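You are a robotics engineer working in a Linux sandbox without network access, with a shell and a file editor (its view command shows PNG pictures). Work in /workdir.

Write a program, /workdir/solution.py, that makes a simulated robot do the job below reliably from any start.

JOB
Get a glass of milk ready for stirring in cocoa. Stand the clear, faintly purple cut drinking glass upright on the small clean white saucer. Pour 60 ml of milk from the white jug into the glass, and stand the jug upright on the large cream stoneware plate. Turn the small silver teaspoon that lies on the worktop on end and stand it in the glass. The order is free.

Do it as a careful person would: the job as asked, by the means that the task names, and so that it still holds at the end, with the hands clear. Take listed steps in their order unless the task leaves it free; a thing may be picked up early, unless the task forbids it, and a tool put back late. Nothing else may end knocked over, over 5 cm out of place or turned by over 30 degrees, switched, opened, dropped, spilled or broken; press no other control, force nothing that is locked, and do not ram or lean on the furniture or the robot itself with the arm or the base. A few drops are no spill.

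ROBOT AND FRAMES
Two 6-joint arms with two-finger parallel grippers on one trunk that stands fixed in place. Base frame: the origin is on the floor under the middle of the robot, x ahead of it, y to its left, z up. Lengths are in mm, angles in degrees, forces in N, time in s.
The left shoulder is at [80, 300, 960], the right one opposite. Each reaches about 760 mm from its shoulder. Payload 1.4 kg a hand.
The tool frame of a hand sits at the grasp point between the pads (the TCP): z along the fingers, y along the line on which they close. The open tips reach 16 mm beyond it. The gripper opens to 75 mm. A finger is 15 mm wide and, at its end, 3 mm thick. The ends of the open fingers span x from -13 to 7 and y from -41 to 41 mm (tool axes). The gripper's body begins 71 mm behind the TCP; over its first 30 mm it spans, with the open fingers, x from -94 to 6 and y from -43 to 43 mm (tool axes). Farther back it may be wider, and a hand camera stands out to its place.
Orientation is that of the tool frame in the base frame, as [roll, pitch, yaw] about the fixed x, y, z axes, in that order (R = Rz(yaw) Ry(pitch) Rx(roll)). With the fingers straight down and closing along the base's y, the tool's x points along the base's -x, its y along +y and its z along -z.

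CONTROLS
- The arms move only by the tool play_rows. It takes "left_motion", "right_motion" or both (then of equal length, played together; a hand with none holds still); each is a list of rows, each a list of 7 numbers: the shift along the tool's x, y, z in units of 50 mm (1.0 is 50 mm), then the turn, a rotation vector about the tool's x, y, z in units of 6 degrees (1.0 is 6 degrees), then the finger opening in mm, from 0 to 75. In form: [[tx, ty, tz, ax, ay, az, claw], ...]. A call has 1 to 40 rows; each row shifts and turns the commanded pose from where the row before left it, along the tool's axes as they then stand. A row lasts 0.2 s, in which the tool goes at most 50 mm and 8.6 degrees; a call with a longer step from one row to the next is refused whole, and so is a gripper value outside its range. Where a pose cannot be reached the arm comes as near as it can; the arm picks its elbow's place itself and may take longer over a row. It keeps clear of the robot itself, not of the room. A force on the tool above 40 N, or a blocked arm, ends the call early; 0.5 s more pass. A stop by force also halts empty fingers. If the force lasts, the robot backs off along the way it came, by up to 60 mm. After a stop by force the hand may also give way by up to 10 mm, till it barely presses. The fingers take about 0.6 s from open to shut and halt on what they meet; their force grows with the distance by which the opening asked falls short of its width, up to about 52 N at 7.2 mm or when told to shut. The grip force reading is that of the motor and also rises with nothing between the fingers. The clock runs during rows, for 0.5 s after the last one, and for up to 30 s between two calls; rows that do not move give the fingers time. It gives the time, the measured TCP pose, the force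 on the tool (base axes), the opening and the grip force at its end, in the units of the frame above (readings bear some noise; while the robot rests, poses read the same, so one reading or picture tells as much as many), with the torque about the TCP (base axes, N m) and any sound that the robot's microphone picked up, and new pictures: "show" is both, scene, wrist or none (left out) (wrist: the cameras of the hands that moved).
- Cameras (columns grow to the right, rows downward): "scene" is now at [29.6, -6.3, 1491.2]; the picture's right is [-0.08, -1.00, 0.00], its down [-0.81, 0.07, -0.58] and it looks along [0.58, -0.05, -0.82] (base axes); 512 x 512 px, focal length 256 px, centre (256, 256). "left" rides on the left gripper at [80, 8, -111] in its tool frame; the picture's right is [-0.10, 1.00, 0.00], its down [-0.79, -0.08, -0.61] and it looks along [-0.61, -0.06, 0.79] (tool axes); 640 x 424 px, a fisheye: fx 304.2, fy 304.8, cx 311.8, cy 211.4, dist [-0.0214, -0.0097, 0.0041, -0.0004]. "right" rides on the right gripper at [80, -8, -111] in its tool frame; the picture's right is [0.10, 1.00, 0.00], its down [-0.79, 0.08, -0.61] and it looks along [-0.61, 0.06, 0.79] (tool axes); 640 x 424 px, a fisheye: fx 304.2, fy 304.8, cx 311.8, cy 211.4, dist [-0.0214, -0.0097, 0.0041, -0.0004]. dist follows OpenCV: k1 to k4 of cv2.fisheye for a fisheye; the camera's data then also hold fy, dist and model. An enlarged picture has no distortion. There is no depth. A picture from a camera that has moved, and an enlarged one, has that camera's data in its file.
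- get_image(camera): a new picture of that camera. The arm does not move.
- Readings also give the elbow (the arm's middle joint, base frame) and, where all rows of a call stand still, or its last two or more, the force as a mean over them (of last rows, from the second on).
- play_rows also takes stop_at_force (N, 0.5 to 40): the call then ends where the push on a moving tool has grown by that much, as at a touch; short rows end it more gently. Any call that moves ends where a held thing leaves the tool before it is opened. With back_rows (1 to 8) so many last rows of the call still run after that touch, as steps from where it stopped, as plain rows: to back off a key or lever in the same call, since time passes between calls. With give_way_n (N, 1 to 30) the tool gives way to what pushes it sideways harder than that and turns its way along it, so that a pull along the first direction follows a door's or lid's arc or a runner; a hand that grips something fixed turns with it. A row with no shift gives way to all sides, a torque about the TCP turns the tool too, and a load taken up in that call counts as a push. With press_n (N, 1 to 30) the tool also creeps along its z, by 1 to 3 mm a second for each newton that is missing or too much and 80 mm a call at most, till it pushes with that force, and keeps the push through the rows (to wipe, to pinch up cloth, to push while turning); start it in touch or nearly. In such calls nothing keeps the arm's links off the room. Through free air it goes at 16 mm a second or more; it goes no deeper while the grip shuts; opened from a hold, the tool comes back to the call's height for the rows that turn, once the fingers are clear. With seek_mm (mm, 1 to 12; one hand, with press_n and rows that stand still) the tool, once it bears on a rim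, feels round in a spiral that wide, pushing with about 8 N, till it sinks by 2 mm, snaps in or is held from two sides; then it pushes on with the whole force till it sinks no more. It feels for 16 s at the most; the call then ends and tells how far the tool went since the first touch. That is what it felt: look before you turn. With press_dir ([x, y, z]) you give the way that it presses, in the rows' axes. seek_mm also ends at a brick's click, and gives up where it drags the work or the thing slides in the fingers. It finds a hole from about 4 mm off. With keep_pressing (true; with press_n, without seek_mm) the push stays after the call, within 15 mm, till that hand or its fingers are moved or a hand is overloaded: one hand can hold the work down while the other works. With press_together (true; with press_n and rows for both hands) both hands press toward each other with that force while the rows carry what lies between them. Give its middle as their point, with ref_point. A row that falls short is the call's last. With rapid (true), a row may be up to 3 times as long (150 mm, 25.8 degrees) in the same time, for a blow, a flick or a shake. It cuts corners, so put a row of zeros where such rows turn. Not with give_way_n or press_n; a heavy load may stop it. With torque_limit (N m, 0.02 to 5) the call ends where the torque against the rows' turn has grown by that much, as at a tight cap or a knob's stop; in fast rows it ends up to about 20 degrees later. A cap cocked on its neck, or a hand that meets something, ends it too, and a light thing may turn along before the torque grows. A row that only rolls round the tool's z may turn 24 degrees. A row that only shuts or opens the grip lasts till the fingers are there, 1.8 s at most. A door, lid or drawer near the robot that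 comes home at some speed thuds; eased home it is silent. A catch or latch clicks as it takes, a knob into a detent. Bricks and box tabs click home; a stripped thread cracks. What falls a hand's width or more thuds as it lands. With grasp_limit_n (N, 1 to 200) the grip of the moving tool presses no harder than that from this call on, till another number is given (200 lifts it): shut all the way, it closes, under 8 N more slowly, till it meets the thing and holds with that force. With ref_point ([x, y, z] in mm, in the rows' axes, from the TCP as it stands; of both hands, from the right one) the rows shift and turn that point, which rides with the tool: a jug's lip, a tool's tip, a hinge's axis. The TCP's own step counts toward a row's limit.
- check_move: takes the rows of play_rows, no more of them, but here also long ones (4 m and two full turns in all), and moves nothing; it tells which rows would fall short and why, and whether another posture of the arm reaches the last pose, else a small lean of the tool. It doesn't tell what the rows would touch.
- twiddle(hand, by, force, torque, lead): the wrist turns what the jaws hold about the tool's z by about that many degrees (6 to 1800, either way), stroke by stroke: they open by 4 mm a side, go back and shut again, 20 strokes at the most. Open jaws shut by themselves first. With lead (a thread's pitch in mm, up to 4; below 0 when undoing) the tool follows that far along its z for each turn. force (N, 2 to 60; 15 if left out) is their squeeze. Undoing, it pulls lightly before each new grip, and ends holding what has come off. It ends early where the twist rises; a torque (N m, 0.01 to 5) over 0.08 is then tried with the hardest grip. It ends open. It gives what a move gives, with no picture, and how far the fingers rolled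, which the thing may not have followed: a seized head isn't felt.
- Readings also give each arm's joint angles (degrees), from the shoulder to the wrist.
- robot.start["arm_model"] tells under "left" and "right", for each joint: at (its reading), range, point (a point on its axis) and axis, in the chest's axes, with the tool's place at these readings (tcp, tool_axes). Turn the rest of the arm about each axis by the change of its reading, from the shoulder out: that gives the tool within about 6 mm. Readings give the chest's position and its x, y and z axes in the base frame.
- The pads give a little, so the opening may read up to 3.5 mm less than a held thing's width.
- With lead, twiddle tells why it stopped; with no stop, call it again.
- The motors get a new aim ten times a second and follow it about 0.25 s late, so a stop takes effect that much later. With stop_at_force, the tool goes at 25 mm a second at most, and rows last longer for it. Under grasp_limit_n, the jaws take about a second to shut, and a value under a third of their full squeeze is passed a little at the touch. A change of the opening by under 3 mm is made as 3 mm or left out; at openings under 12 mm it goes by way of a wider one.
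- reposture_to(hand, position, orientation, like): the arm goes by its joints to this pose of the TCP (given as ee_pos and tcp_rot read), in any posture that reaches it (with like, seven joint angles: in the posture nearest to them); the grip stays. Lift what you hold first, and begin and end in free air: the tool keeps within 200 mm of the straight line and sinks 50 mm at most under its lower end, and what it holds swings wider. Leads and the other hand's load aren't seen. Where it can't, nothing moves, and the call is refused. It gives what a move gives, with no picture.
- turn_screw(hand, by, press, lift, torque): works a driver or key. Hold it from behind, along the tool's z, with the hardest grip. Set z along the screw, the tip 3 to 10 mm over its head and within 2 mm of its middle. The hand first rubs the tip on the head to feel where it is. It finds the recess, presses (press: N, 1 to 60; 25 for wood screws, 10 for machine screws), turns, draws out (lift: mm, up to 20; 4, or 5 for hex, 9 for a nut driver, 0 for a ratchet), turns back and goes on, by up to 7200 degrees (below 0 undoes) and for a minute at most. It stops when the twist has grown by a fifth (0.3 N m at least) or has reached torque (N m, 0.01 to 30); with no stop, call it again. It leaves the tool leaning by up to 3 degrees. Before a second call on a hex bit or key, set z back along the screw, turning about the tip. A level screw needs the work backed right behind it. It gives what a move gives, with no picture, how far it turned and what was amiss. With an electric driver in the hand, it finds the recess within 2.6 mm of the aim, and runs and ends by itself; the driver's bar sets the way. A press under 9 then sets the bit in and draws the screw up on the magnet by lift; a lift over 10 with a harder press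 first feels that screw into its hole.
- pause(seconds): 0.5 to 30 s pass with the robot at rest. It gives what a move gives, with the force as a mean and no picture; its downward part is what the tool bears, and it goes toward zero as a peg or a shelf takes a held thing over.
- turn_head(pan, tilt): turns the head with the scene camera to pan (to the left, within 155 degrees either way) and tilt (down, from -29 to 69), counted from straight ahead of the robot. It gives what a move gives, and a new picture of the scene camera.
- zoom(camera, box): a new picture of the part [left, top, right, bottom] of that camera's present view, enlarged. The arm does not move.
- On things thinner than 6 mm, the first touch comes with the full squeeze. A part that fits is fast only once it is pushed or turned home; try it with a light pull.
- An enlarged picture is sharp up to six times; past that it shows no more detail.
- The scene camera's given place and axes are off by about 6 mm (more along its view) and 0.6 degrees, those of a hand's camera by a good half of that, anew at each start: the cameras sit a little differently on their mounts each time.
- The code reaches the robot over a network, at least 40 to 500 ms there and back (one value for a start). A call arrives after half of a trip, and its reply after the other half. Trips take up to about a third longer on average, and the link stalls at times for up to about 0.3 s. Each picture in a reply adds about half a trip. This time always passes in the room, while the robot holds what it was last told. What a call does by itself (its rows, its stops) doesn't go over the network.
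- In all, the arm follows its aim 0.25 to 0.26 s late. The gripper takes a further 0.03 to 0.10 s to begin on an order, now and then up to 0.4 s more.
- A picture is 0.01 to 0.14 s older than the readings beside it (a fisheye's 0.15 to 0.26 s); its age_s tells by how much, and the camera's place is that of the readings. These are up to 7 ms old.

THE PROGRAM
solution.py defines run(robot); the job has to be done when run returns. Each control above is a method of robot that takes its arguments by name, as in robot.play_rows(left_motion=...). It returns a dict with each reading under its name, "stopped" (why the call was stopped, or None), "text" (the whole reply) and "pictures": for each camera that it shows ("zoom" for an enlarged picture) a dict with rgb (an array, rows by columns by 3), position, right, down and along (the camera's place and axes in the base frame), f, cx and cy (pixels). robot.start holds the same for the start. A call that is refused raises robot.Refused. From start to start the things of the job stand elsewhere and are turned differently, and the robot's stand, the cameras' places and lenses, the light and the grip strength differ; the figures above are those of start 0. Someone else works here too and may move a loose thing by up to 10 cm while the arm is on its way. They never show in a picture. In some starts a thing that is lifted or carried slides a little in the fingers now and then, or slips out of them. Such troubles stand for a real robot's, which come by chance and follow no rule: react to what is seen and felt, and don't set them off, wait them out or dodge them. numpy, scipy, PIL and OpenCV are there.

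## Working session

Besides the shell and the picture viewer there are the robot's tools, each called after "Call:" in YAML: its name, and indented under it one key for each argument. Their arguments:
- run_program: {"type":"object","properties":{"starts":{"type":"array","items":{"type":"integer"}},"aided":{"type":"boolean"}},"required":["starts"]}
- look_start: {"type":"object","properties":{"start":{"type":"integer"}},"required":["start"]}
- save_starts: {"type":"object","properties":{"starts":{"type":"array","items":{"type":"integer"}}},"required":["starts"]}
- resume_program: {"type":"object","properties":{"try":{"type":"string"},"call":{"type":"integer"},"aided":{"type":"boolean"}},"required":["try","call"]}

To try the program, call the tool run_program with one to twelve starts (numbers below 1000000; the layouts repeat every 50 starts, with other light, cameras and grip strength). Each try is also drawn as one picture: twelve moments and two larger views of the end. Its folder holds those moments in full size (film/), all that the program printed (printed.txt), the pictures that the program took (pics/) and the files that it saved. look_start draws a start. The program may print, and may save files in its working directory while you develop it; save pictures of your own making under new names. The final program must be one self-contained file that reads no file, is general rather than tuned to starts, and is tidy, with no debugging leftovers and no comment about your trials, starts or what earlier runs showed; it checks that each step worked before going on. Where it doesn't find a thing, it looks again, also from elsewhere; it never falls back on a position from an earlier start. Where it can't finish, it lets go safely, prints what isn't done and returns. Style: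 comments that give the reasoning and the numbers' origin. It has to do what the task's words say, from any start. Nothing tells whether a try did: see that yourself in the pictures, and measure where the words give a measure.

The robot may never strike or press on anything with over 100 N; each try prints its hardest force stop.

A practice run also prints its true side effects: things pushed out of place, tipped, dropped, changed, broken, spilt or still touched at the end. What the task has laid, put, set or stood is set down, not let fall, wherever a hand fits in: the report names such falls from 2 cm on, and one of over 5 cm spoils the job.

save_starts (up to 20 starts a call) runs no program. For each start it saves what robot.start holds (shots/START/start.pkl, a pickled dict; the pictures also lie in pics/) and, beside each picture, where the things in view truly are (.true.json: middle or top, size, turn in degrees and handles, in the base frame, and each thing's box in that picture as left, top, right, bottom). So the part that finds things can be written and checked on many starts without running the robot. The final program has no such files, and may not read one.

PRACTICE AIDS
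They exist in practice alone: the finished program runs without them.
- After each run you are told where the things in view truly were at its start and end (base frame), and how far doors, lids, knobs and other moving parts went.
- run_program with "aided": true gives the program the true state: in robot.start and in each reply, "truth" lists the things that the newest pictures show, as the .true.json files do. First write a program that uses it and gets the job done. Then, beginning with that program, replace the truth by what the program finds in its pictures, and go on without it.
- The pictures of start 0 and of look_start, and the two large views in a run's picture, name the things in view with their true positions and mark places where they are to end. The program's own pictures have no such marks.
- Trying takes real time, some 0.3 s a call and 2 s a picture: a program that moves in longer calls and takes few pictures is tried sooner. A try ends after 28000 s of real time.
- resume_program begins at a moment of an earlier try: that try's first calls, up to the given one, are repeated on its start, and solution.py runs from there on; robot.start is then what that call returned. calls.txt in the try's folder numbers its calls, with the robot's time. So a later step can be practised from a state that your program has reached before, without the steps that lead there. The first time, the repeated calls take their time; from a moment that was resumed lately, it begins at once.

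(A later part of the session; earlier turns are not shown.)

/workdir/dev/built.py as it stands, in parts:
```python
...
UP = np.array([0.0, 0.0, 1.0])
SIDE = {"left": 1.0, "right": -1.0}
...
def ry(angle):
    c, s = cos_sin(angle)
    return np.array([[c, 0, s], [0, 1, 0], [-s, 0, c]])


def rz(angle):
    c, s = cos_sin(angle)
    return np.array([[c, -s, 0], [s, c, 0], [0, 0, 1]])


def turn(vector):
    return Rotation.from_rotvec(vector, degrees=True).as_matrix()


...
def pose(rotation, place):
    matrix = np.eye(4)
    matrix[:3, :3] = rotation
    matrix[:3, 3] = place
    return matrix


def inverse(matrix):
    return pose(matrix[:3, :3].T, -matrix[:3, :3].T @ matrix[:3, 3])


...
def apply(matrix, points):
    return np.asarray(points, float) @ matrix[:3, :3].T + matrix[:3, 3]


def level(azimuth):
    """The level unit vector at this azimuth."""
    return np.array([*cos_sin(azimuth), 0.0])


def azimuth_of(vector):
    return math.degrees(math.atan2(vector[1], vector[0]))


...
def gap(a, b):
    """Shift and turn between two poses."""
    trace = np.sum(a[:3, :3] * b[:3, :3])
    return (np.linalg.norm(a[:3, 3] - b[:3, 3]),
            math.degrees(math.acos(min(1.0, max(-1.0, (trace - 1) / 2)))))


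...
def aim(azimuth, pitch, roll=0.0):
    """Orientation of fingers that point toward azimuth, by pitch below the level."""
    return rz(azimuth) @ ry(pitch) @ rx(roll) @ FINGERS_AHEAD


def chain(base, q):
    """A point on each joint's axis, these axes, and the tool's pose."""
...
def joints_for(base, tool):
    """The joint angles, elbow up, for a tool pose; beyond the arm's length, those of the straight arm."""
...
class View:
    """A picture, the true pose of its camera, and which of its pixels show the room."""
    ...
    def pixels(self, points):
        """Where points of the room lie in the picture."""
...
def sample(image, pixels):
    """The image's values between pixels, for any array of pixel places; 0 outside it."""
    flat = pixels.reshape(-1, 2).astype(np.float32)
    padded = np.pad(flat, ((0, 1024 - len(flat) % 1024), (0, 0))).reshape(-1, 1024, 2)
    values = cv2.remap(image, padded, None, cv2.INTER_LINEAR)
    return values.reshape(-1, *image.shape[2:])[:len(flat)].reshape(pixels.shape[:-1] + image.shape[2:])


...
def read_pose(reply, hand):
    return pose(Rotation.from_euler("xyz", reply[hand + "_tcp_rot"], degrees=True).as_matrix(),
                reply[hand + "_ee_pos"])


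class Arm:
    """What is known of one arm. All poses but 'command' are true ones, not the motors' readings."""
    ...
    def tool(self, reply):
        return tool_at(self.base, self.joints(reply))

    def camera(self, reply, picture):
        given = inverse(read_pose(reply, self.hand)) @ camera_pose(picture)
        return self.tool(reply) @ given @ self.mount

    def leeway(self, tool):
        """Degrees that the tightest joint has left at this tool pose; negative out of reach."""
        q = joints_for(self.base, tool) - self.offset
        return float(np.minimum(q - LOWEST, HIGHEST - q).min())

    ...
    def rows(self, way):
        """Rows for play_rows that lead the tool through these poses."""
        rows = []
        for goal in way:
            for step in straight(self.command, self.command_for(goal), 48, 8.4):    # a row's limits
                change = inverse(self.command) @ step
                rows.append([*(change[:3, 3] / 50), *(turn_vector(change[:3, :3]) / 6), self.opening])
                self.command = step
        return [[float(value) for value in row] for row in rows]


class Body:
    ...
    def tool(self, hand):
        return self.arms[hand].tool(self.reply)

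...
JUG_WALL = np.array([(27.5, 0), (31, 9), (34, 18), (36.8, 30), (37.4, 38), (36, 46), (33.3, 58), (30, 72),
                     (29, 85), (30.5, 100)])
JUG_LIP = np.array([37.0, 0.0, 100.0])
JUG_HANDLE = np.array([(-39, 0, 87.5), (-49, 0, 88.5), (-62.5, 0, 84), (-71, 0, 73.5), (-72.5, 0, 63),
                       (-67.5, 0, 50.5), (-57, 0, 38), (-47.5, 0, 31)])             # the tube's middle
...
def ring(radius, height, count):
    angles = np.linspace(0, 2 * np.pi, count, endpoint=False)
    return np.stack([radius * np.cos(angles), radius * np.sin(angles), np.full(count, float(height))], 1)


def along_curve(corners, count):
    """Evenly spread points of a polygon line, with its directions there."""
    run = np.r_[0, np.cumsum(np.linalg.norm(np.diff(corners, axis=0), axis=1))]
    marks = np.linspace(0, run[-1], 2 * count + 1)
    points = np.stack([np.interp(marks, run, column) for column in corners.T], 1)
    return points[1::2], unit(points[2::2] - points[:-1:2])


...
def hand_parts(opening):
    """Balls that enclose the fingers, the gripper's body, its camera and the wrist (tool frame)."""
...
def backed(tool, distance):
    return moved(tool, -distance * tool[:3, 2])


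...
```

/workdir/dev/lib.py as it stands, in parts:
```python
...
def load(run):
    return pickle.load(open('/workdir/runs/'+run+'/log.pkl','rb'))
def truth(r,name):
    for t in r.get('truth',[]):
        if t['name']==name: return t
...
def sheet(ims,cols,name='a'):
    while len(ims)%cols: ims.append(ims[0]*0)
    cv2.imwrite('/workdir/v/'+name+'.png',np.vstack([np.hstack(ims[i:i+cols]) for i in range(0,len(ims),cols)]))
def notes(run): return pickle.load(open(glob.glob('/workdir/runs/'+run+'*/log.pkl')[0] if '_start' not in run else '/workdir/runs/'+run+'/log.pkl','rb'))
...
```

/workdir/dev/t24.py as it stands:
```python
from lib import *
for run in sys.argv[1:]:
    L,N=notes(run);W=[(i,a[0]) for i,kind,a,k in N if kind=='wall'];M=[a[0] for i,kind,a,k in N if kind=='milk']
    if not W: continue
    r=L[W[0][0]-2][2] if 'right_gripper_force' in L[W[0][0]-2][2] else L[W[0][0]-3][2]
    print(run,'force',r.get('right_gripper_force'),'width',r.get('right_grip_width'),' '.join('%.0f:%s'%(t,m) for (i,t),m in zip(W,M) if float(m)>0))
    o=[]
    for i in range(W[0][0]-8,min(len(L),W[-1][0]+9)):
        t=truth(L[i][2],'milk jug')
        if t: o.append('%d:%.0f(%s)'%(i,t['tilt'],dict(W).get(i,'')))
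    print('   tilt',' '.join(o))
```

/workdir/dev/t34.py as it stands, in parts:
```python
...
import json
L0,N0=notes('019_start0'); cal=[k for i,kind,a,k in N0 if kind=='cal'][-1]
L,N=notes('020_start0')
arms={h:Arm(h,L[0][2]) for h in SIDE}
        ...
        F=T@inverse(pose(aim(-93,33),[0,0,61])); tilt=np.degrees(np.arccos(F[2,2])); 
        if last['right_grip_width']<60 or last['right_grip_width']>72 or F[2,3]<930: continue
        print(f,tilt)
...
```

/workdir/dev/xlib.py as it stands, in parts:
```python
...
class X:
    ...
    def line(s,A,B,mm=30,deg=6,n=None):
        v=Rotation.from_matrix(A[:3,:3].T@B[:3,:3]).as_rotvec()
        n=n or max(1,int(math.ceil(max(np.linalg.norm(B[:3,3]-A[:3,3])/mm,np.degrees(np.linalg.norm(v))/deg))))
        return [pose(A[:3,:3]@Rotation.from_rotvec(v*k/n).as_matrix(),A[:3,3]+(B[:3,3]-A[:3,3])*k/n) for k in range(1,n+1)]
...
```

View /workdir/v/a.png

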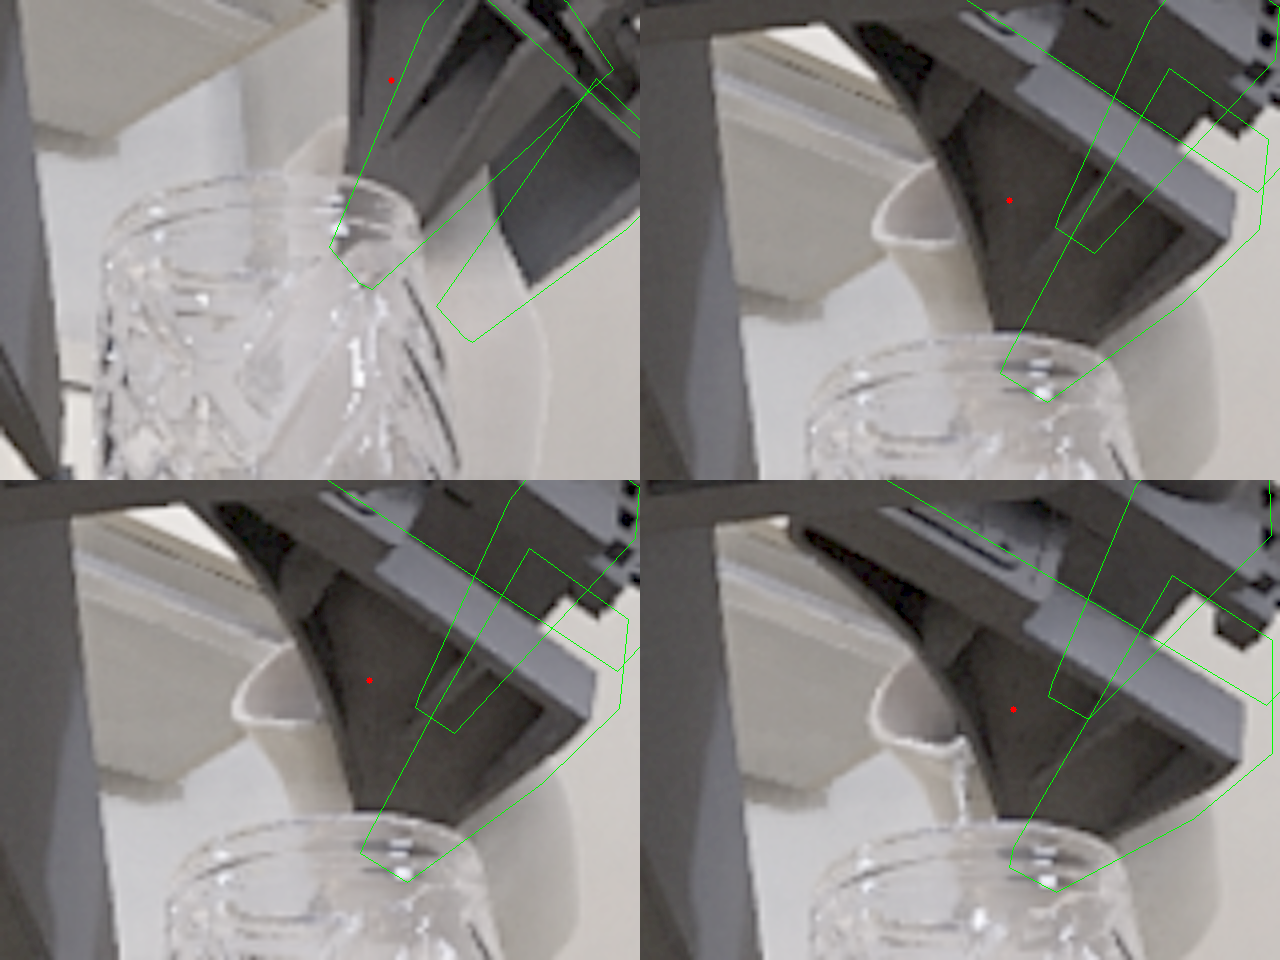

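```bash
cd /workdir/dev; cat > t35.py <<'E'
from lib import *
import json
L,N=notes('020_start0'); L0,N0=notes('019_start0'); cal=[k for i,kind,a,k in N0 if kind=='cal'][-1]
arm=Arm('left',L[0][2]); arm.offset,arm.bend,arm.mount,arm.base=cal['left']
r=[r for n,k,r in L if n=='play_rows' and r['right_grip_width']<69 and r['right_grip_width']>67][-8]
f='../runs/020_start0/pics/154_left.png'; c=json.load(open(f[:-3]+'json')); c['rgb']=cv2.imread(f)
v=View(c,inverse(arm.tool(r))@arm.camera(r,c)); print(v.camera)
ims=[]
for y in (37.5,-37.5):
    P=np.array([[(x,y,z) for x in np.arange(-110,20,.2)] for z in np.arange(30,-90,-.2)])
    im=(255*(sample(c['rgb'],v.pixels(P))/255.)**.5).astype(np.uint8)
    for x in range(-100,20,20): cv2.line(im,((x+110)*5,0),((x+110)*5,600),(0,255,0),1); cv2.putText(im,str(x),((x+110)*5,12),0,.45,(0,0,255),1)
    for z in range(-80,30,20): cv2.line(im,(0,(30-z)*5),(650,(30-z)*5),(0,255,0),1); cv2.putText(im,str(z),(0,(30-z)*5),0,.45,(0,0,255),1)
    ims.append(im)
sheet(ims,2)
E
python t35.py
```

```text
[[  -0.1    -0.79   -0.61   79.45]
 [   1.     -0.07   -0.06   11.7 ]
 [   0.     -0.61    0.79 -107.14]
 [   0.      0.      0.      1.  ]]
```

View /workdir/v/a.png

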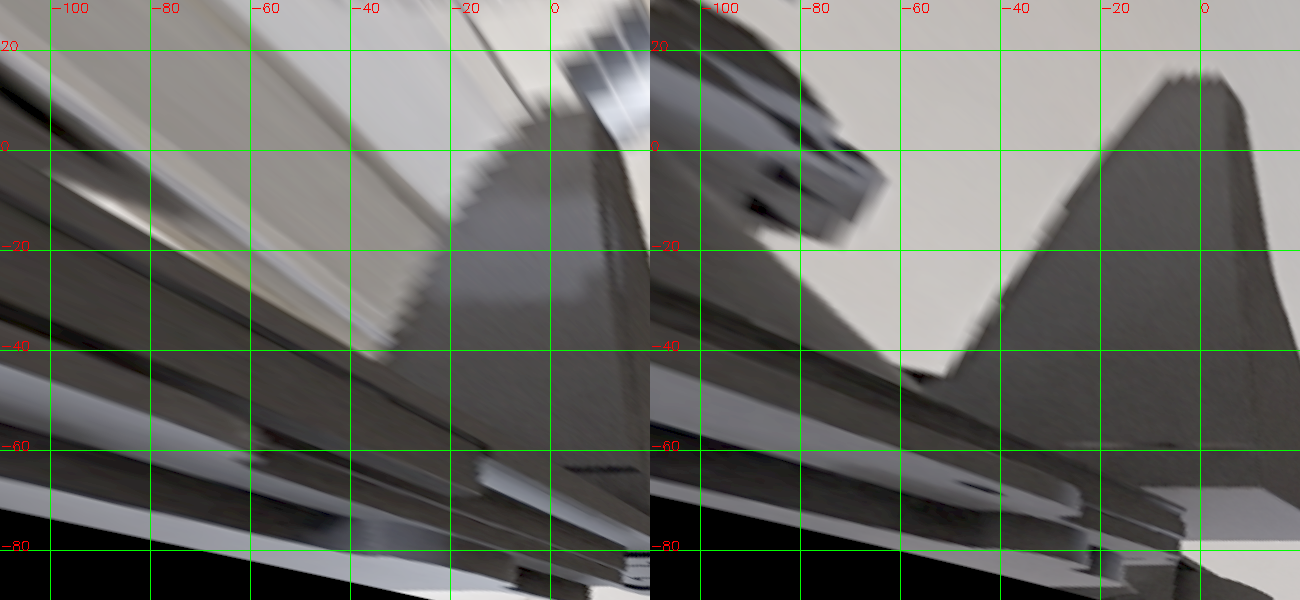

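```bash
cd /workdir/runs; f(){ grep -v " find \| wall \| milk \|confirm" 023_start$1/notes.txt | sed -n "$2" | sed -E 's/ +/ /g; s/the commanded pose.*//; s/^([0-9]+) t[0-9]+/\1/' | cut -c1-80 | tr '\n' '|' ; echo; echo; }; f 17 2,95p; f 24 2,75p
```

```text
26 == put_on jug right 6.0 [ 527. -335. 908.]|35 at grip jug right [-1.5 -0.4 5.7] 0.7 w 75.0|36 gripped 61.5 91.0|37 leg 61.5 [-1.2 -0.1 5.7]|38 leg 61.5 [-2.7 -1.8 -3.5]|39 leg 61.5 [-2.9 -1.1 -5.3]|39 bear 5.3 3.72|41 leg 61.5 [ 0.7 0.7 -2.1]|42 leg 61.5 [1.4 0.7 1.6]|43 leg 61.5 [-0.1 0.5 1.3]|44 leg 61.5 [ 0.1 -0.3 1.1]|47 at set jug right [-0.1 -0.4 -0.5] 0.3 w 61.5|54 == shift glass left 4.1 [ 443. -110. 900.]|63 at grip glass left [-0.2 -0.2 2.4] 0.1 w 75.0|64 gripped 67.0 93.0|65 leg 67.0 [ 0.9 0.5 -0.8]|66 STOP stopped in row 5 (left hand): the held thing left the tool; |66 TROUBLE the move was stopped: stopped in row 5 (left hand): the held thing le|66 == recover|73 == shift glass left 3.9 [ 443. -110. 900.]|79 at grip glass left [-0.6 -0.1 -1.4] 0.4 w 75.0|80 gripped 67.5 91.0|81 STOP stopped in row 6 (left hand): the held thing left the tool; |81 TROUBLE the move was stopped: stopped in row 6 (left hand): the held thing le|81 == recover|88 == shift glass left 3.9 [ 443. -110. 900.]|94 at grip glass left [-1.1 -1.1 -0.9] 0.2 w 74.5|95 gripped 67.8 89.0|96 leg 67.8 [-0.9 -0.7 -0.9]|97 leg 67.8 [-0. 0.6 2.1]|98 leg 67.8 [1.4 1.9 4.5]|99 leg 67.8 [-0.6 -0.5 3.4]|100 leg 67.8 [-1.1 -0.4 -6.6]|100 bear 6.6 3.18|101 bear 5.6 3.76|103 leg 67.8 [ 2.2 -0.9 5.3]|104 leg 67.8 [ 1.4 -1.7 2.5]|105 leg 67.8 [0.7 0.3 3.2]|110 at set glass left [-0.4 -2. 2.3] 0.2 w 67.8|117 == pour jug right 0.0 [ 483. -226. 925.]|128 at grip jug right [-1. 0.2 3.6] 0.3 w 74.5|129 gripped 67.5 66.0|131 leg 67.5 [-0.9 -0.7 -4.9]|131 bear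 4.9 3.61|133 STOP stopped in row 4 (right hand): the held thing left the tool; |133 TROUBLE the move was stopped: stopped in row 4 (right hand): the held thing |133 == recover|142 == put_on jug right 4.7 [ 527. -334. 908.]|149 at grip jug right [ 0.4 -0.2 1. ] 0.3 w 75.0|150 gripped 61.0 88.0|151 leg 61.0 [ 1.1 0.2 -5.4]|151 bear 5.4 3.74|153 leg 61.0 [ 0.1 -0.8 0.7]|154 leg 61.0 [-0.6 -0.1 0.9]|155 leg 61.0 [-0.3 0. 1. ]|158 at set jug right [-0.6 0.5 0.2] 0.2 w 61.0|165 == pour jug right 0.0 [ 483. -226. 925.]|174 at grip jug right [-0.6 -0.5 2.4] 0.4 w 75.0|175 gripped 67.5 65.0|177 leg 67.5 [-2.3 -0.7 -7. ]|177 bear 7.0 3.80|179 leg 67.5 [-1.8 -0.3 -4. ]|180 leg 67.2 [-1.4 0.1 -2.7]|234 TROUBLE the jug is empty|234 == recover|235 leg 67.2 [ 13.8 15.4 -10.2]|235 bear 10.2 4.60|236 bear 10.6 5.40|237 bear 10.8 6.20|239 leg 67.2 [ 14.4 15.5 -26.9]|239 bear 26.9 7.00|240 bear 26.8 7.80|241 bear 25.8 8.60|243 leg 67.2 [ 19.8 5.9 -28.4]|243 bear 28.4 9.40|244 bear 28.5 10.20|245 bear 27.8 11.00|251 at set jug right [ 3.4 27. -2.1] 3.7 w 67.2|260 == pour jug right 0.0 [ 483. -226. 925.]|272 at grip jug right [-2.4 -0.2 2.8] 0.4 w 75.0|273 gripped 67.5 65.0|275 leg 67.0 [ 0.2 0.1 -3.1]|276 leg 67.0 [-0.7 1.4 -1.4]|277 leg 67.0 [-0.4 0.1 -2.3]|330 TROUBLE the jug is empty|330 == recover|331 leg 66.0 [ 6.9 30. -20.4]|331 bear 20.4 3.80|332 bear 20.0 4.60|333 bear 18.9 5.40|335 leg 66.0 [ 19.6 33. -24.1]|335 bear 24.1 6.20|336 bear 24.1 7.00|337 bear 23.7 7.80|

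26 == put_on jug right 7.6 [ 574. -475. 908.]|35 at grip jug right [ 0.4 -1.6 3.4] 0.6 w 75.0|36 gripped 61.8 91.0|37 leg 61.8 [-2.7 -1.4 -3. ]|38 STOP stopped in row 5 (right hand): the held thing left the tool; |38 TROUBLE the move was stopped: stopped in row 5 (right hand): the held thing l|38 == recover|45 == put_on jug right 6.2 [ 574. -475. 908.]|51 at grip jug right [-1.1 -0.3 2.3] 0.3 w 75.0|52 gripped 60.8 91.0|53 leg 60.8 [-0.9 0. 1. ]|54 leg 60.8 [-0.1 -0.6 -5.6]|54 bear 5.6 3.68|56 leg 60.8 [ 2.2 -1. -0.6]|57 leg 60.8 [-0.4 -0.1 1.1]|58 leg 60.8 [-1. -0.4 2.3]|62 at set jug right [ 0.4 -0.5 1.9] 1.0 w 60.8|69 == shift glass right 5.1 [ 538. -220. 900.]|76 at grip glass right [-0.6 -0.2 3. ] 0.3 w 74.8|77 gripped 67.1 94.0|78 leg 67.1 [ 0.1 -0.7 1.3]|79 leg 67.1 [ 0.7 1.5 -4.4]|79 bear 4.4 2.87|81 leg 67.1 [1.1 1.7 3.7]|82 leg 67.1 [-0.2 1. 1.8]|83 leg 67.1 [1.8 1.6 2.4]|84 leg 67.1 [0.6 0.2 5.3]|85 leg 67.1 [0.9 0.7 5.3]|90 at set glass right [-0.7 -0.8 -0.5] 0.5 w 67.1|97 == pour jug right 0.0 [ 548. -336. 925.]|107 at grip jug right [-0.6 0.4 0.1] 0.3 w 75.0|108 gripped 68.5 63.0|110 leg 68.5 [-0.8 0.2 -8. ]|110 bear 8.0 3.80|112 leg 68.5 [ 1.6 0.9 -1.6]|113 leg 68.5 [ 0.8 1.7 -0.6]|114 leg 68.5 [ 0.4 1.4 -0.8]|165 TROUBLE the jug is empty|165 == recover|166 leg 67.5 [ 19. 47.5 -34.3]|166 bear 34.3 4.60|167 bear 33.5 5.40|168 bear 33.0 6.20|170 leg 67.5 [ 32.7 49.1 -39.5]|170 bear 39.5 7.00|171 bear 39.2 7.80|172 bear 39.4 8.60|174 leg 67.5 [ 46.3 51.6 -42.8]|174 bear 42.8 9.40|175 bear 42.8 10.20|176 bear 42.7 11.00|178 leg 67.5 [ 45.2 40.6 -43.9]|178 bear 43.9 11.80|179 bear 43.6 12.60|180 bear 43.6 13.40|186 at set jug right [ 7.2 52.3 -5.6] 6.6 w 67.5|195 == look_around|199 TROUBLE the plate is not to be seen|199 == recover|202 == look_around|206 TROUBLE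 the plate is not to be seen|206 == recover|209 == look_around|213 TROUBLE the plate is not to be seen|213 == recover|216 == look_around|220 TROUBLE the plate is not to be seen|220 == recover|223 == look_around|227 TROUBLE the plate is not to be seen|227 == recover|227 end real 1735 cpu 145|
```

```bash
cd /workdir/runs; sed -n '160,172p' 023_start24/calls.txt | cut -c1-250; grep -c TEXT 023_start*/notes.txt; grep -h TEXT 023_start24/notes.txt | head -3; for s in 0 5 8 29 19; do echo "-- $s"; grep -A3 -m1 "TROUBLE the jug is empty" 023_start$s/notes.txt | tail -2; done; ls 023_start24/film; ls -la 023_start24/log.pkl
```

```text
160 313.2 s zoom
161 314.6 s play_rows
162 317.7 s pause
163 317.9 s zoom
164 323.6 s play_rows
165 323.8 s zoom
166 325.4 s play_rows
167 326.2 s play_rows
168 327.1 s play_rows
169 328.0 s play_rows
170 329.6 s play_rows
171 330.5 s play_rows
172 331.5 s play_rows
023_start0/notes.txt:0
023_start17/notes.txt:0
023_start19/notes.txt:0
023_start24/notes.txt:0
023_start29/notes.txt:0
023_start3/notes.txt:0
023_start5/notes.txt:0
023_start8/notes.txt:0
-- 0
149 t304 leg 68.8 [  3.8  11.7 -18.9]
149 t304 bear 18.9 4.60
-- 5
149 t348 leg 68.8 [ -0.6   7.4 -21.6]
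149 t348 bear 21.6 4.37
-- 8
183 t380 at set jug right [-2.8 19.1  4.2] 14.9 w 68.1
192 t395 find glass 0.65 [577.  24. 900.] err [0.  1.6 0. ]  
-- 29
171 t332 leg 68.9 [ 0.2  9.2 -9. ]
171 t332 bear 9.0 3.80
-- 19
231 t425 leg 68.9 [  4.3   9.7 -15. ]
231 t425 bear 15.0 5.14
00_0s.png
01_23s.png
02_47s.png
03_96s.png
04_126s.png
05_148s.png
06_194s.png
07_238s.png
08_280s.png
09_348s.png
10_427s.png
11_490s.png
-rw-r--r-- 1 agent agent 11697994 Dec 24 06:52 023_start24/log.pkl
```

View /workdir/runs/023_start24/film.png

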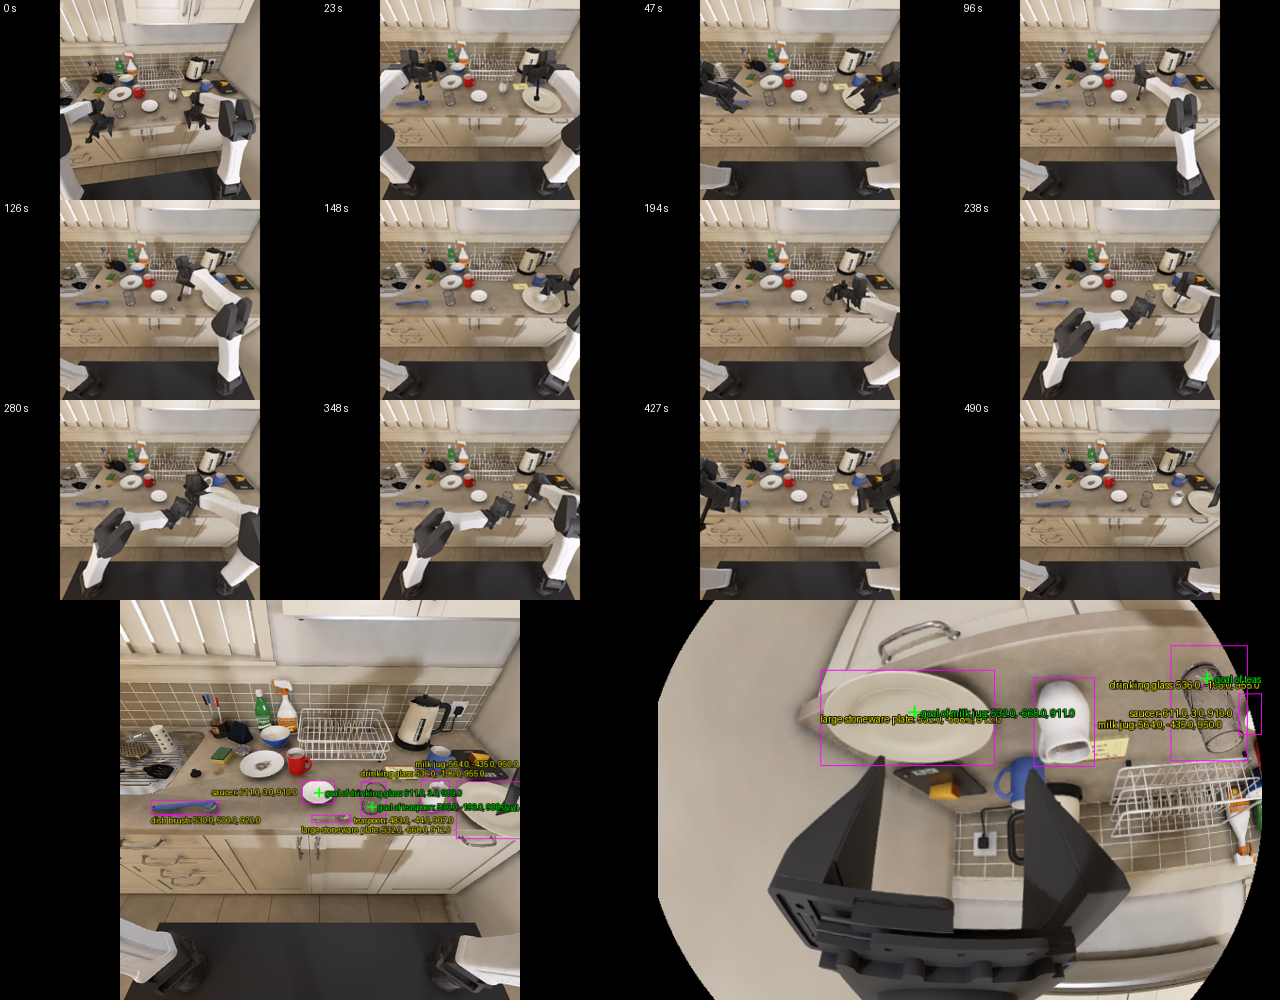

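```bash
cd /workdir/dev; python - <<'E'
import pickle,glob
for f in sorted(glob.glob('../runs/023_start*/log.pkl')):
    u=pickle._Unpickler(open(f,'rb'))
    try: u.load(); continue
    except Exception as e: pass
    st=[x for s in u.metastack+[u.stack] for x in [s]]
    flat=[x for s in st for x in s]
    L=[x for x in flat if isinstance(x,list) and x and isinstance(x[0],tuple) and x[0][0]=='start'][0]
    N=[x for x in flat if isinstance(x,tuple) and len(x)==4 and isinstance(x[1],str) and isinstance(x[0],int)]
    print(f,len(L),len(N)); pickle.dump((L,N),open(f,'wb'))
E
cat > t36.py <<'E'
from lib import *
L,N=notes(sys.argv[1]); h=sys.argv[2]; C=None
for i,(n,k,r) in enumerate(L[:int(sys.argv[4])+1]):
    if n=='reposture_to' and k['hand']==h: C=pose(Rotation.from_euler('xyz',k['orientation'],degrees=True).as_matrix(),k['position'])
    if n=='play_rows' and C is not None:
        for row in k.get(h+'_motion',[]): C=C@pose(turn(6*np.array(row[3:6])),50*np.array(row[:3]))
        if r['stopped']: C=read_pose(r,h)
        if i>=int(sys.argv[3]) and h+'_motion' in k:
            M=read_pose(r,h); t=truth(r,'milk jug')
            print(i,len(k[h+'_motion']),'meas-cmd',(M-C)[:3,3].round(),'%.0f'%gap(M,C)[1],np.round(r[h+'_joint angles']),np.round(r[h+'_contact_force']),t and t['tilt'],r['text'].split('\n')[0][:110])
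E
python t36.py 023_start24 right 114 168
```

```text
../runs/023_start0/log.pkl 1925 87
../runs/023_start17/log.pkl 370 29
../runs/023_start19/log.pkl 370 67
../runs/023_start24/log.pkl 228 9
../runs/023_start29/log.pkl 402 103
../runs/023_start5/log.pkl 466 84
../runs/023_start8/log.pkl 468 53
114 1 meas-cmd [-11.  -0. -34.] 6 [ -4.   7.   0. 109.   4.  89.  -0.] [ 6. -1. -2.] 2 t: 245.2
118 7 meas-cmd [ -8.   1. -34.] 6 [  8.   6.   0. 104.   8. 111. -11.] [-2. -1. -6.] 19 t: 248.3
119 6 meas-cmd [ -8.   0. -27.] 5 [ 16.   8.   0. 103.   6. 125. -20.] [-4. -2. -4.] 33 t: 250.2
120 1 meas-cmd [ -8.   1. -27.] 5 [ 16.   8.   0. 103.   6. 125. -20.] [-4. -3. -3.] 34 t: 251.0
121 2 meas-cmd [ -4.   2. -18.] 4 [ 17.   8.   0. 103.   4. 129. -25.] [ 0.  0. -1.] 38 t: 252.1
122 3 meas-cmd [ -3.   1. -17.] 4 [ 18.   9.   0. 104.   2. 132. -28.] [ 0.  0. -1.] 41 t: 253.4
125 3 meas-cmd [ -3.   2. -18.] 4 [ 19.   9.   0. 105.  -1. 134. -32.] [ 1. -0. -2.] 46 t: 258.1
128 3 meas-cmd [ -2.   2. -17.] 4 [ 20.  10.   0. 106.  -4. 136. -37.] [ 1.  0. -1.] 50 t: 262.8
131 3 meas-cmd [ -2.   1. -15.] 4 [ 21.  10.   0. 107.  -7. 138. -41.] [-2.  0. -2.] 53 t: 267.4
134 3 meas-cmd [ -0.   0. -17.] 5 [ 21.  10.   0. 107.  -8. 139. -42.] [ 1.  0. -1.] 54 t: 272.3
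137 3 meas-cmd [  1.  -1. -19.] 8 [ 21.  10.   0. 107.  -8. 139. -42.] [-0. -1. -2.] 54 t: 277.0
140 3 meas-cmd [  2.  -2. -21.] 12 [ 21.  10.   0. 107.  -8. 139. -42.] [-2. -0. -3.] 54 t: 281.7
143 3 meas-cmd [  3.  -4. -24.] 15 [ 21.  10.   0. 107.  -8. 139. -42.] [-0. -1. -2.] 54 t: 286.3
146 3 meas-cmd [  4.  -6. -27.] 19 [ 21.  10.   0. 107.  -8. 139. -42.] [-1. -0. -2.] 54 t: 291.0
149 3 meas-cmd [  5.  -8. -29.] 23 [ 21.  11.   0. 107.  -8. 139. -42.] [-1. -1. -3.] 54 t: 295.9
152 3 meas-cmd [  5. -10. -32.] 27 [ 21.  11.   0. 107.  -8. 139. -42.] [-0. -1. -2.] 54 t: 300.6
155 3 meas-cmd [  6. -12. -34.] 31 [ 21.  11.   0. 107.  -8. 139. -42.] [-1. -1. -3.] 54 t: 305.2
158 3 meas-cmd [  6. -15. -36.] 34 [ 21.  11.   0. 107.  -8. 139. -42.] [-1. -1. -3.] 54 t: 309.9
161 3 meas-cmd [  6. -18. -39.] 39 [ 21.  11.   0. 107.  -8. 139. -42.] [-2. -0. -3.] 54 t: 314.6
164 25 meas-cmd [  9.  53. -50.] 38 [ -7.  15.   0. 119. -23.  69.  33.] [1. 1. 2.] 40 t: 323.6
166 3 meas-cmd [  6.  49. -73.] 39 [ -9.  14.   0. 119. -21.  66.  33.] [ 6.  2. -4.] 42 t: 325.4
167 1 meas-cmd [  4.  47. -79.] 40 [ -9.  14.   0. 119. -21.  66.  34.] [ 4.  3. -4.] 42 t: 326.2
168 1 meas-cmd [  2.  45. -86.] 40 [ -9.  14.   0. 118. -21.  66.  34.] [ 1.  4. -5.] 42 t: 327.1
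```

```bash
cd /workdir/dev; python - <<'E'
from lib import *
L,N=notes('023_start24')
r=L[137][2]; print([k for k in r if k not in L[131][2]], [l[:400] for l in r['text'].split('\n') if not l.startswith(('left_','right_','chest','head'))][:8])
import collections,re
c=collections.Counter()
for f in sorted(glob.glob('../runs/0[12][389]_start*/log.pkl')):
    try: L,N=pickle.load(open(f,'rb'))
    except Exception: continue
    for n,k,r in L[1:]:
        for l in r.get('text','').split('\n'):
            if not l.startswith(('left_','right_','chest','head','t:')): c[re.sub(r'[-0-9.]+','#',l)[:330]]+=1
for l,n in c.most_common(14): print(n,l)
E
```

```text
[] ['t: 277.0', "right joints allow a turn about the tool's z of: [160.0, 0.0]"]
3339 right joints allow a turn about the tool's z of: [#, #]
1632 # times; it has an f, cx and cy of its own
1456 left joints allow a turn about the tool's z of: [#, #]
936 stops so far: #, the hardest at # N
319 taken
3 stopped in row # (left hand): the held thing left the tool; the commanded pose is now the measured one
3 stopped in row # (right hand): the force on the tool passed its limit at # N (the readings are from after the stop); the commanded pose is now the measured one
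3 stopped in row # (right hand): the held thing left the tool; the commanded pose is now the measured one
1 left hand out of reach, approached as far as the arm can: row # (row #: joint # at its end (# is at the shoulder); short by # mm and # degrees)
```

```bash
cd /workdir/dev; cat > t37.py <<'E'
from lib import *
import re
for run in sys.argv[1:]:
    L,N=notes(run); T=open('../runs/%s/notes.txt'%run).read().split('\n')
    W=[(int(l.split()[0]),float(l.split()[3])) for l in T if ' wall ' in l]; W=W[:[i for i in range(1,len(W)) if W[i][1]==0][0]]
    prev=None; out=None
    for i,tl in W[1:]:
        r=L[i-2][2]; q=np.array(r['right_joint angles'])
        if prev is not None and np.abs(q-prev).max()<1 and out is None and tl-ptl>2: out=(i,tl,r)
        prev=q; ptl=tl
    i,tl,r=out or (i,tl,r)
    A,B=read_pose(r,'right'),read_pose(r,'left'); a,b=hand_parts(68),hand_parts(75)
    D=cdist(apply(A,a[:,:3]),apply(B,b[:,:3]))-a[:,3:4]-b[:,3]; k=np.unravel_index(D.argmin(),D.shape)
    print(run,'STALL' if out else 'ok',tl,np.round(r['right_joint angles']),re.findall(r'z of: (.*)',r['text']),'gap %.0f'%D.min(),a[k[0],:3],b[k[1],:3],apply(inverse(B),apply(A,[-44,0,-135])).round())
E
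python t37.py 023_start{0,3,5,8,17,19,24,29} 018_start{23,28,6} 019_start0
```

```text
023_start0 STALL 88.0 [ 35.  -2.   0. 136. -49. 148. -80.] ['[190.0, 0.0]'] gap 0 [ -44.    0. -190.] [-70. -22. -93.] [-142.  -46.  -50.]
023_start3 ok 91.13333333333327 [ 54.  36.   0.  91. -46. 143. -93.] ['[210.0, -20.0]'] gap 30 [ -44.    0. -135.] [-70. -22. -93.] [-143.  -65.  -40.]
023_start5 STALL 88.0 [ 41.   6.   0. 127. -42. 148. -79.] ['[190.0, 0.0]'] gap 5 [ -44.    0. -190.] [-70. -22. -93.] [-139.  -42.  -34.]
023_start8 STALL 88.0 [ 42.  45.   0.  68. -19. 146. -82.] ['[200.0, 0.0]'] gap -6 [ -44.    0. -190.] [-70. -22. -93.] [-129.  -22.  -24.]
023_start17 STALL 80.0 [ 43.   0.   0. 128. -32. 149. -64.] ['[180.0, 0.0]'] gap -1 [ -44.    0. -190.] [-70. -22. -93.] [-133.  -35.  -34.]
023_start19 STALL 85.68166666666666 [ 30.  23.   0. 104. -35. 144. -76.] ['[190.0, 0.0]'] gap -13 [ -44.    0. -190.] [-70. -22. -93.] [-134.  -21.  -31.]
023_start24 STALL 60.0 [ 21.  10.   0. 107.  -8. 139. -42.] ['[160.0, 0.0]'] gap 19 [ -44.    0. -190.] [-70. -22. -93.] [-161.  -11.  -59.]
023_start29 STALL 84.0 [ 46.  15.   0. 116. -33. 146. -73.] ['[190.0, 0.0]'] gap 8 [ -44.    0. -190.] [-70. -22. -93.] [-130.  -30.   -8.]
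018_start23 ok 80.0 [ 45.  28.   0.  68.  59. 136. -55.] ['[180.0, -60.0]'] gap 23 [-70.  22. -93.] [-70.  22. -93.] [-166.    2.  -56.]
018_start28 ok 80.0 [ 53.   7.   0.  97.  56. 137. -45.] ['[170.0, -70.0]'] gap 31 [-70.  22. -93.] [-70.  22. -93.] [-170.  -17.  -52.]
018_start6 ok 80.0 [ 46.  40.   0.  48.  65. 134. -59.] ['[180.0, -50.0]'] gap 28 [-70.  22. -93.] [-70.  22. -93.] [-174.  -20.  -65.]
019_start0 STALL 99.0 [ 40.  13.   0.  93.  54. 145. -51.] ['[180.0, 0.0]'] gap 10 [-70.  22. -93.] [-70.  22. -93.] [-146.    7.  -73.]
```

```bash
cd /workdir/dev; cat > t38.py <<'E'
from lib import *
from scipy.spatial import ConvexHull
rng=np.random.default_rng(0)
def fill(c,n=2500):
    h=ConvexHull(c); s=c[h.simplices[rng.integers(len(h.simplices),size=n)]]; w=rng.dirichlet([.5,.5,.5],n); return (s*w[...,None]).sum(1)
def hand(op):
    P=[fill(np.array(list(itertools.product((-94,6),(-43,43),(-71,-101))),float))]
    for side in(1,-1):
        c=[(x,y,16) for x in(-7,6) for y in(0,3)]+[(7,0,-68),(7,26,-45),(7,28,-68),(-20,26,-68),(-46,0,-44),(-46,6,-44),(-62,0,-68),(-62,12,-68),(-17,0,0)]
        P.append(fill((np.array(c)+[0,op/2,0])*[1,side,1]))
    P.append(fill(np.array(list(itertools.product((30,100),(-22,22),(-100,-135))),float)))
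    return P
hp=along_curve(JUG_HANDLE,60)[0]
arm=Arm('right',pickle.load(open('../shots/0/start.pkl','rb')))
def F(t,g=np.zeros(3),a=0,h=128,sk=0):
    R=rz(a)@ry(t)@rz(sk); return pose(R,g+UP*h-np.interp(t,[0,35],[66,10])*level(a)-R@JUG_LIP)
def need(P,m):
    r=np.maximum(np.hypot(P[:,0],P[:,1])-33.5,0); k=r<m
    return (110+np.sqrt(m*m-r[k]**2)-P[k,2]).max(initial=-99)
if __name__=='__main__':
  for az,p,z in [(-45,38,87),(-45,48,76),(-45,55,70),(-40,45,70),(-40,50,64),(-35,42,62),(-35,48,58),(-30,40,60),(-30,45,56),(-25,42,56),(-20,42,56),(-20,50,54)]:
    G=pose(aim(az,p),[0,0,z]); w=2*max(30.5,np.interp(z-7/np.cos(np.radians(p)),JUG_WALL[:,1],JUG_WALL[:,0])); H=np.concatenate(hand(w)); Ho=np.concatenate(hand(75))
    hc=min(cdist(apply(backed(G,b),Ho),hp).min()-4.7 for b in (0,5,10,20,30)); hs=cdist(apply(G,H),hp).min()-4.7
    palm=cdist(apply(G,hand(w)[0]),ring(30.5,100,60)).min()
    best=[]
    for g in ([350,-170,900],[450,-170,900],[540,-130,900],[480,50,900],[560,0,900]):
        g=np.array(g,float); rad=azimuth_of(g-arm.base)
        best.append('%d@%d'%max((min(arm.leeway(F(t,g,rad+a)@G) for t in (0,35,60,75,88)),a) for a in range(0,181,10)))
    print(az,p,z,'w %.1f handle %.1f %.1f palm %.0f'%(w,hc,hs,palm),'lip need',max(int(110+need(apply(F(t,h=110)@G,H),9)) for t in (35,50,65,80,92)),best)
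E
python t38.py; python t24.py 018_start23 018_start28 018_start6 019_start0 2>&1 | cut -c1-420
```

```text
-45 38 87 w 61.0 handle 8.9 6.2 palm 39 lip need 137 ['25@80', '30@80', '25@90', '-4@100', '-4@100']
-45 48 76 w 63.0 handle 6.0 2.9 palm 33 lip need 144 ['22@90', '24@90', '11@90', '-4@100', '-4@100']
-45 55 70 w 66.7 handle 6.3 3.9 palm 29 lip need 150 ['21@90', '20@90', '-4@90', '-4@100', '-4@100']
-40 45 70 w 65.6 handle 4.5 1.9 palm 28 lip need 147 ['19@90', '22@90', '9@90', '-4@100', '-4@100']
-40 50 64 w 68.8 handle 4.1 2.4 palm 24 lip need 150 ['19@90', '20@90', '-4@90', '-4@90', '-4@100']
-35 42 62 w 69.0 handle 3.2 1.2 palm 23 lip need 146 ['17@80', '18@90', '3@90', '-4@90', '-4@90']
-35 48 58 w 71.3 handle 4.6 3.4 palm 19 lip need 142 ['16@90', '17@90', '-4@90', '-4@90', '-4@90']
-30 40 60 w 69.8 handle 5.8 4.1 palm 22 lip need 132 ['14@80', '13@80', '-6@90', '-4@90', '-4@90']
-30 45 56 w 72.0 handle 6.7 5.4 palm 18 lip need 130 ['11@80', '11@90', '-6@90', '-4@90', '-4@90']
-25 42 56 w 71.7 handle 9.8 8.3 palm 19 lip need 113 ['8@80', '6@80', '-11@90', '-8@90', '-5@90']
-20 42 56 w 71.7 handle 8.9 8.9 palm 19 lip need 100 ['4@80', '0@80', '-16@90', '-13@90', '-10@90']
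-20 50 54 w 73.0 handle 12.0 12.3 palm 16 lip need 114 ['3@90', '0@90', '-14@90', '-12@90', '-9@90']
018_start23 force 45.4 width 61.0 
   tilt 79:0() 80:0() 81:0() 82:1() 83:1() 84:1() 85:1() 86:1() 87:1(0) 88:34() 89:34() 90:39() 91:39() 92:39(40) 93:43() 94:43() 95:43(44) 96:47() 97:47() 98:47(48) 99:51() 100:51() 101:51(52) 102:55() 103:55() 104:55(56) 105:58() 106:58() 107:58(60) 108:62() 109:62() 110:62(64) 111:66() 112:66() 113:66(68) 114:70() 115:70() 116:70(72) 117:74() 118:74() 119:74(76) 120:78() 121:78() 122:78(80) 123:1() 124:1(0) 125:2(
018_start28 force 51.2 width 61.1 
   tilt 80:0() 81:0() 82:0() 83:2() 84:1() 85:1() 86:1() 87:1() 88:1(0) 89:36() 90:36() 91:36() 92:36() 93:41() 94:41() 95:41(40) 96:45() 97:45() 98:45(44) 99:48() 100:47() 101:47(48) 102:50() 103:50() 104:50(52) 105:53() 106:53() 107:53(56) 108:55() 109:55() 110:55(60) 111:57() 112:57() 113:57(64) 114:61() 115:61() 116:61(68) 117:65() 118:65() 119:65(72) 120:69() 121:69() 122:69(76) 123:74() 124:74() 125:74(80) 126:
018_start6 force 51.5 width 61.2 
   tilt 122:0() 123:0() 124:1() 125:1() 126:1() 127:1() 128:1() 129:1() 130:1(0) 131:35() 132:35() 133:40() 134:40() 135:40(40) 136:44() 137:44() 138:44(44) 139:48() 140:48() 141:48(48) 142:51() 143:51() 144:51(52) 145:55() 146:55() 147:55(56) 148:58() 149:58() 150:58(60) 151:62() 152:62() 153:62(64) 154:66() 155:66() 156:66(68) 157:70() 158:70() 159:70(72) 160:74() 161:74() 162:74(76) 163:78() 164:78() 165:78(80) 16
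019_start0 force 51.9 width 61.6 
   tilt 81:0() 82:0() 83:2() 84:2() 85:1() 86:1() 87:1() 88:1() 89:1(0.0) 90:36() 91:36() 92:36() 93:36() 94:40() 95:40() 96:40(39.0) 97:44() 98:44() 99:44(43.0) 100:48() 101:48() 102:48(47.0) 103:51() 104:51() 105:51(51.0) 106:53() 107:53() 108:53(55.0) 109:55() 110:54() 111:54(59.0) 112:57() 113:57() 114:57(63.0) 115:59() 116:59() 117:59(67.0) 118:63() 119:63() 120:63(71.0) 121:62() 122:62() 123:62(75.0) 124:63() 1
```

```bash
cd /workdir/dev; cat > t39.py <<'E'
from t38 import *
J=np.concatenate([ring(r,h,40) for r,h in along_curve(JUG_WALL,30)[0]])
TL=(0,10,20,30,40,50,60,70,80,90)
for az,p,z,sk in [(-45,38,87,0),(-45,48,76,0),(-45,48,76,-12),(-42,44,76,0),(-42,44,76,-15),(-38,40,74,0),(-38,40,74,-15),(-33,36,72,0),(-33,36,72,-15),(-33,36,72,-25),(-28,33,68,-15),(-28,33,68,-25)]:
    G=pose(aim(az,p),[0,0,z]); w=2*max(30.5,np.interp(z-7/np.cos(np.radians(p)),JUG_WALL[:,1],JUG_WALL[:,0])); H=np.concatenate(hand(w)); Ho=np.concatenate(hand(75))
    hc=min(cdist(apply(backed(G,b),Ho),hp).min()-4.7 for b in (0,5,10,20,30)); hs=cdist(apply(G,H),hp).min()-4.7
    hs_=[max(125,int(110+max(need(apply(F(t,h=110,sk=sk)@G,H),8),need(apply(F(t,h=110,sk=sk),J),10)))) for t in TL]
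    best=[]
    for g in ([350,-170,900],[450,-170,900],[546,-140,900],[560,-60,900],[480,50,900]):
        g=np.array(g,float); rad=azimuth_of(g-arm.base)
        best.append('%d@%d'%max((min(arm.leeway(F(t,g,rad+a,np.interp(t,TL,hs_),sk)@G) for t in (0,35,60,75,86)),a) for a in range(50,141,10)))
    print(az,p,z,sk,'w %.1f handle %.1f %.1f'%(w,hc,hs),hs_,*best)
E
python t39.py; cat >> t37.py <<'E'
    def balls(h,T,op):
        j=chain(np.array([60,300*SIDE[h],960.]),joints_for(np.array([60,300*SIDE[h],960.]),T))[0]; p=hand_parts(op)
        return np.r_[np.c_[apply(T,p[:,:3]),p[:,3]],np.c_[np.r_[np.linspace(j[2],j[3],6),j[4:5]],np.full(7,42)]]
    a,b=balls('right',A,68),balls('left',B,75); D=cdist(a[:,:3],b[:,:3])-a[:,3:]-b[:,3]; print('      whole %.0f'%D.min(),np.unravel_index(D.argmin(),D.shape))
E
python t37.py 023_start{0,3,5,8,17,19,24,29} 018_start{23,28,6} 019_start0 | paste - - | awk '{print $1,$2,$(NF-2),$(NF-1),$NF}'
```

```text
-45 38 87 0 w 61.0 handle 8.9 6.2 [125, 125, 125, 150, 149, 135, 127, 125, 125, 125] 26@80 31@80 23@80 -4@100 -4@100
-45 48 76 0 w 63.0 handle 6.0 2.8 [125, 125, 125, 150, 149, 136, 129, 125, 125, 125] 23@90 25@90 11@90 -4@100 -4@100
-45 48 76 -12 w 63.0 handle 6.0 2.8 [125, 125, 126, 151, 150, 138, 133, 127, 125, 125] 26@100 28@90 28@90 -4@110 12@90
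-42 44 76 0 w 62.7 handle 6.3 2.9 [125, 125, 125, 150, 149, 135, 128, 125, 125, 125] 21@90 24@90 13@90 -4@100 -4@100
-42 44 76 -15 w 62.7 handle 6.1 2.9 [125, 125, 125, 152, 150, 138, 133, 127, 125, 125] 29@90 32@90 34@90 20@90 26@90
-38 40 74 0 w 63.4 handle 5.6 2.4 [125, 125, 125, 150, 149, 135, 127, 125, 125, 125] 20@80 22@80 11@90 -4@90 -4@90
-38 40 74 -15 w 63.4 handle 5.7 2.2 [125, 125, 125, 152, 150, 138, 132, 126, 125, 125] 34@90 38@90 35@90 26@80 30@80
-33 36 72 0 w 64.1 handle 6.5 2.3 [125, 125, 125, 150, 149, 135, 127, 125, 125, 125] 19@80 20@80 1@80 -4@90 -4@90
-33 36 72 -15 w 64.1 handle 6.6 2.2 [125, 125, 125, 152, 150, 137, 129, 125, 125, 125] 34@80 38@80 36@80 27@80 30@80
-33 36 72 -25 w 64.1 handle 6.6 2.5 [125, 125, 125, 155, 153, 141, 134, 128, 125, 125] 36@90 41@90 41@90 40@90 40@90
-28 33 68 -15 w 65.8 handle 7.6 3.6 [125, 125, 125, 152, 150, 137, 128, 125, 125, 125] 32@80 37@80 31@80 20@80 25@80
-28 33 68 -25 w 65.8 handle 7.5 3.7 [125, 125, 125, 155, 153, 140, 130, 125, 125, 125] 35@80 38@80 41@80 41@80 41@80
023_start0 STALL 0 (np.int64(3), np.int64(15))
023_start3 ok 28 (np.int64(22), np.int64(15))
023_start5 STALL 5 (np.int64(3), np.int64(15))
023_start8 STALL -6 (np.int64(3), np.int64(15))
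023_start17 STALL -1 (np.int64(3), np.int64(15))
023_start19 STALL -13 (np.int64(3), np.int64(15))
023_start24 STALL 18 (np.int64(22), np.int64(15))
023_start29 STALL 8 (np.int64(3), np.int64(15))
018_start23 ok 23 (np.int64(9), np.int64(9))
018_start28 ok 31 (np.int64(9), np.int64(9))
018_start6 ok 28 (np.int64(9), np.int64(9))
019_start0 STALL 10 (np.int64(9), np.int64(9))
```

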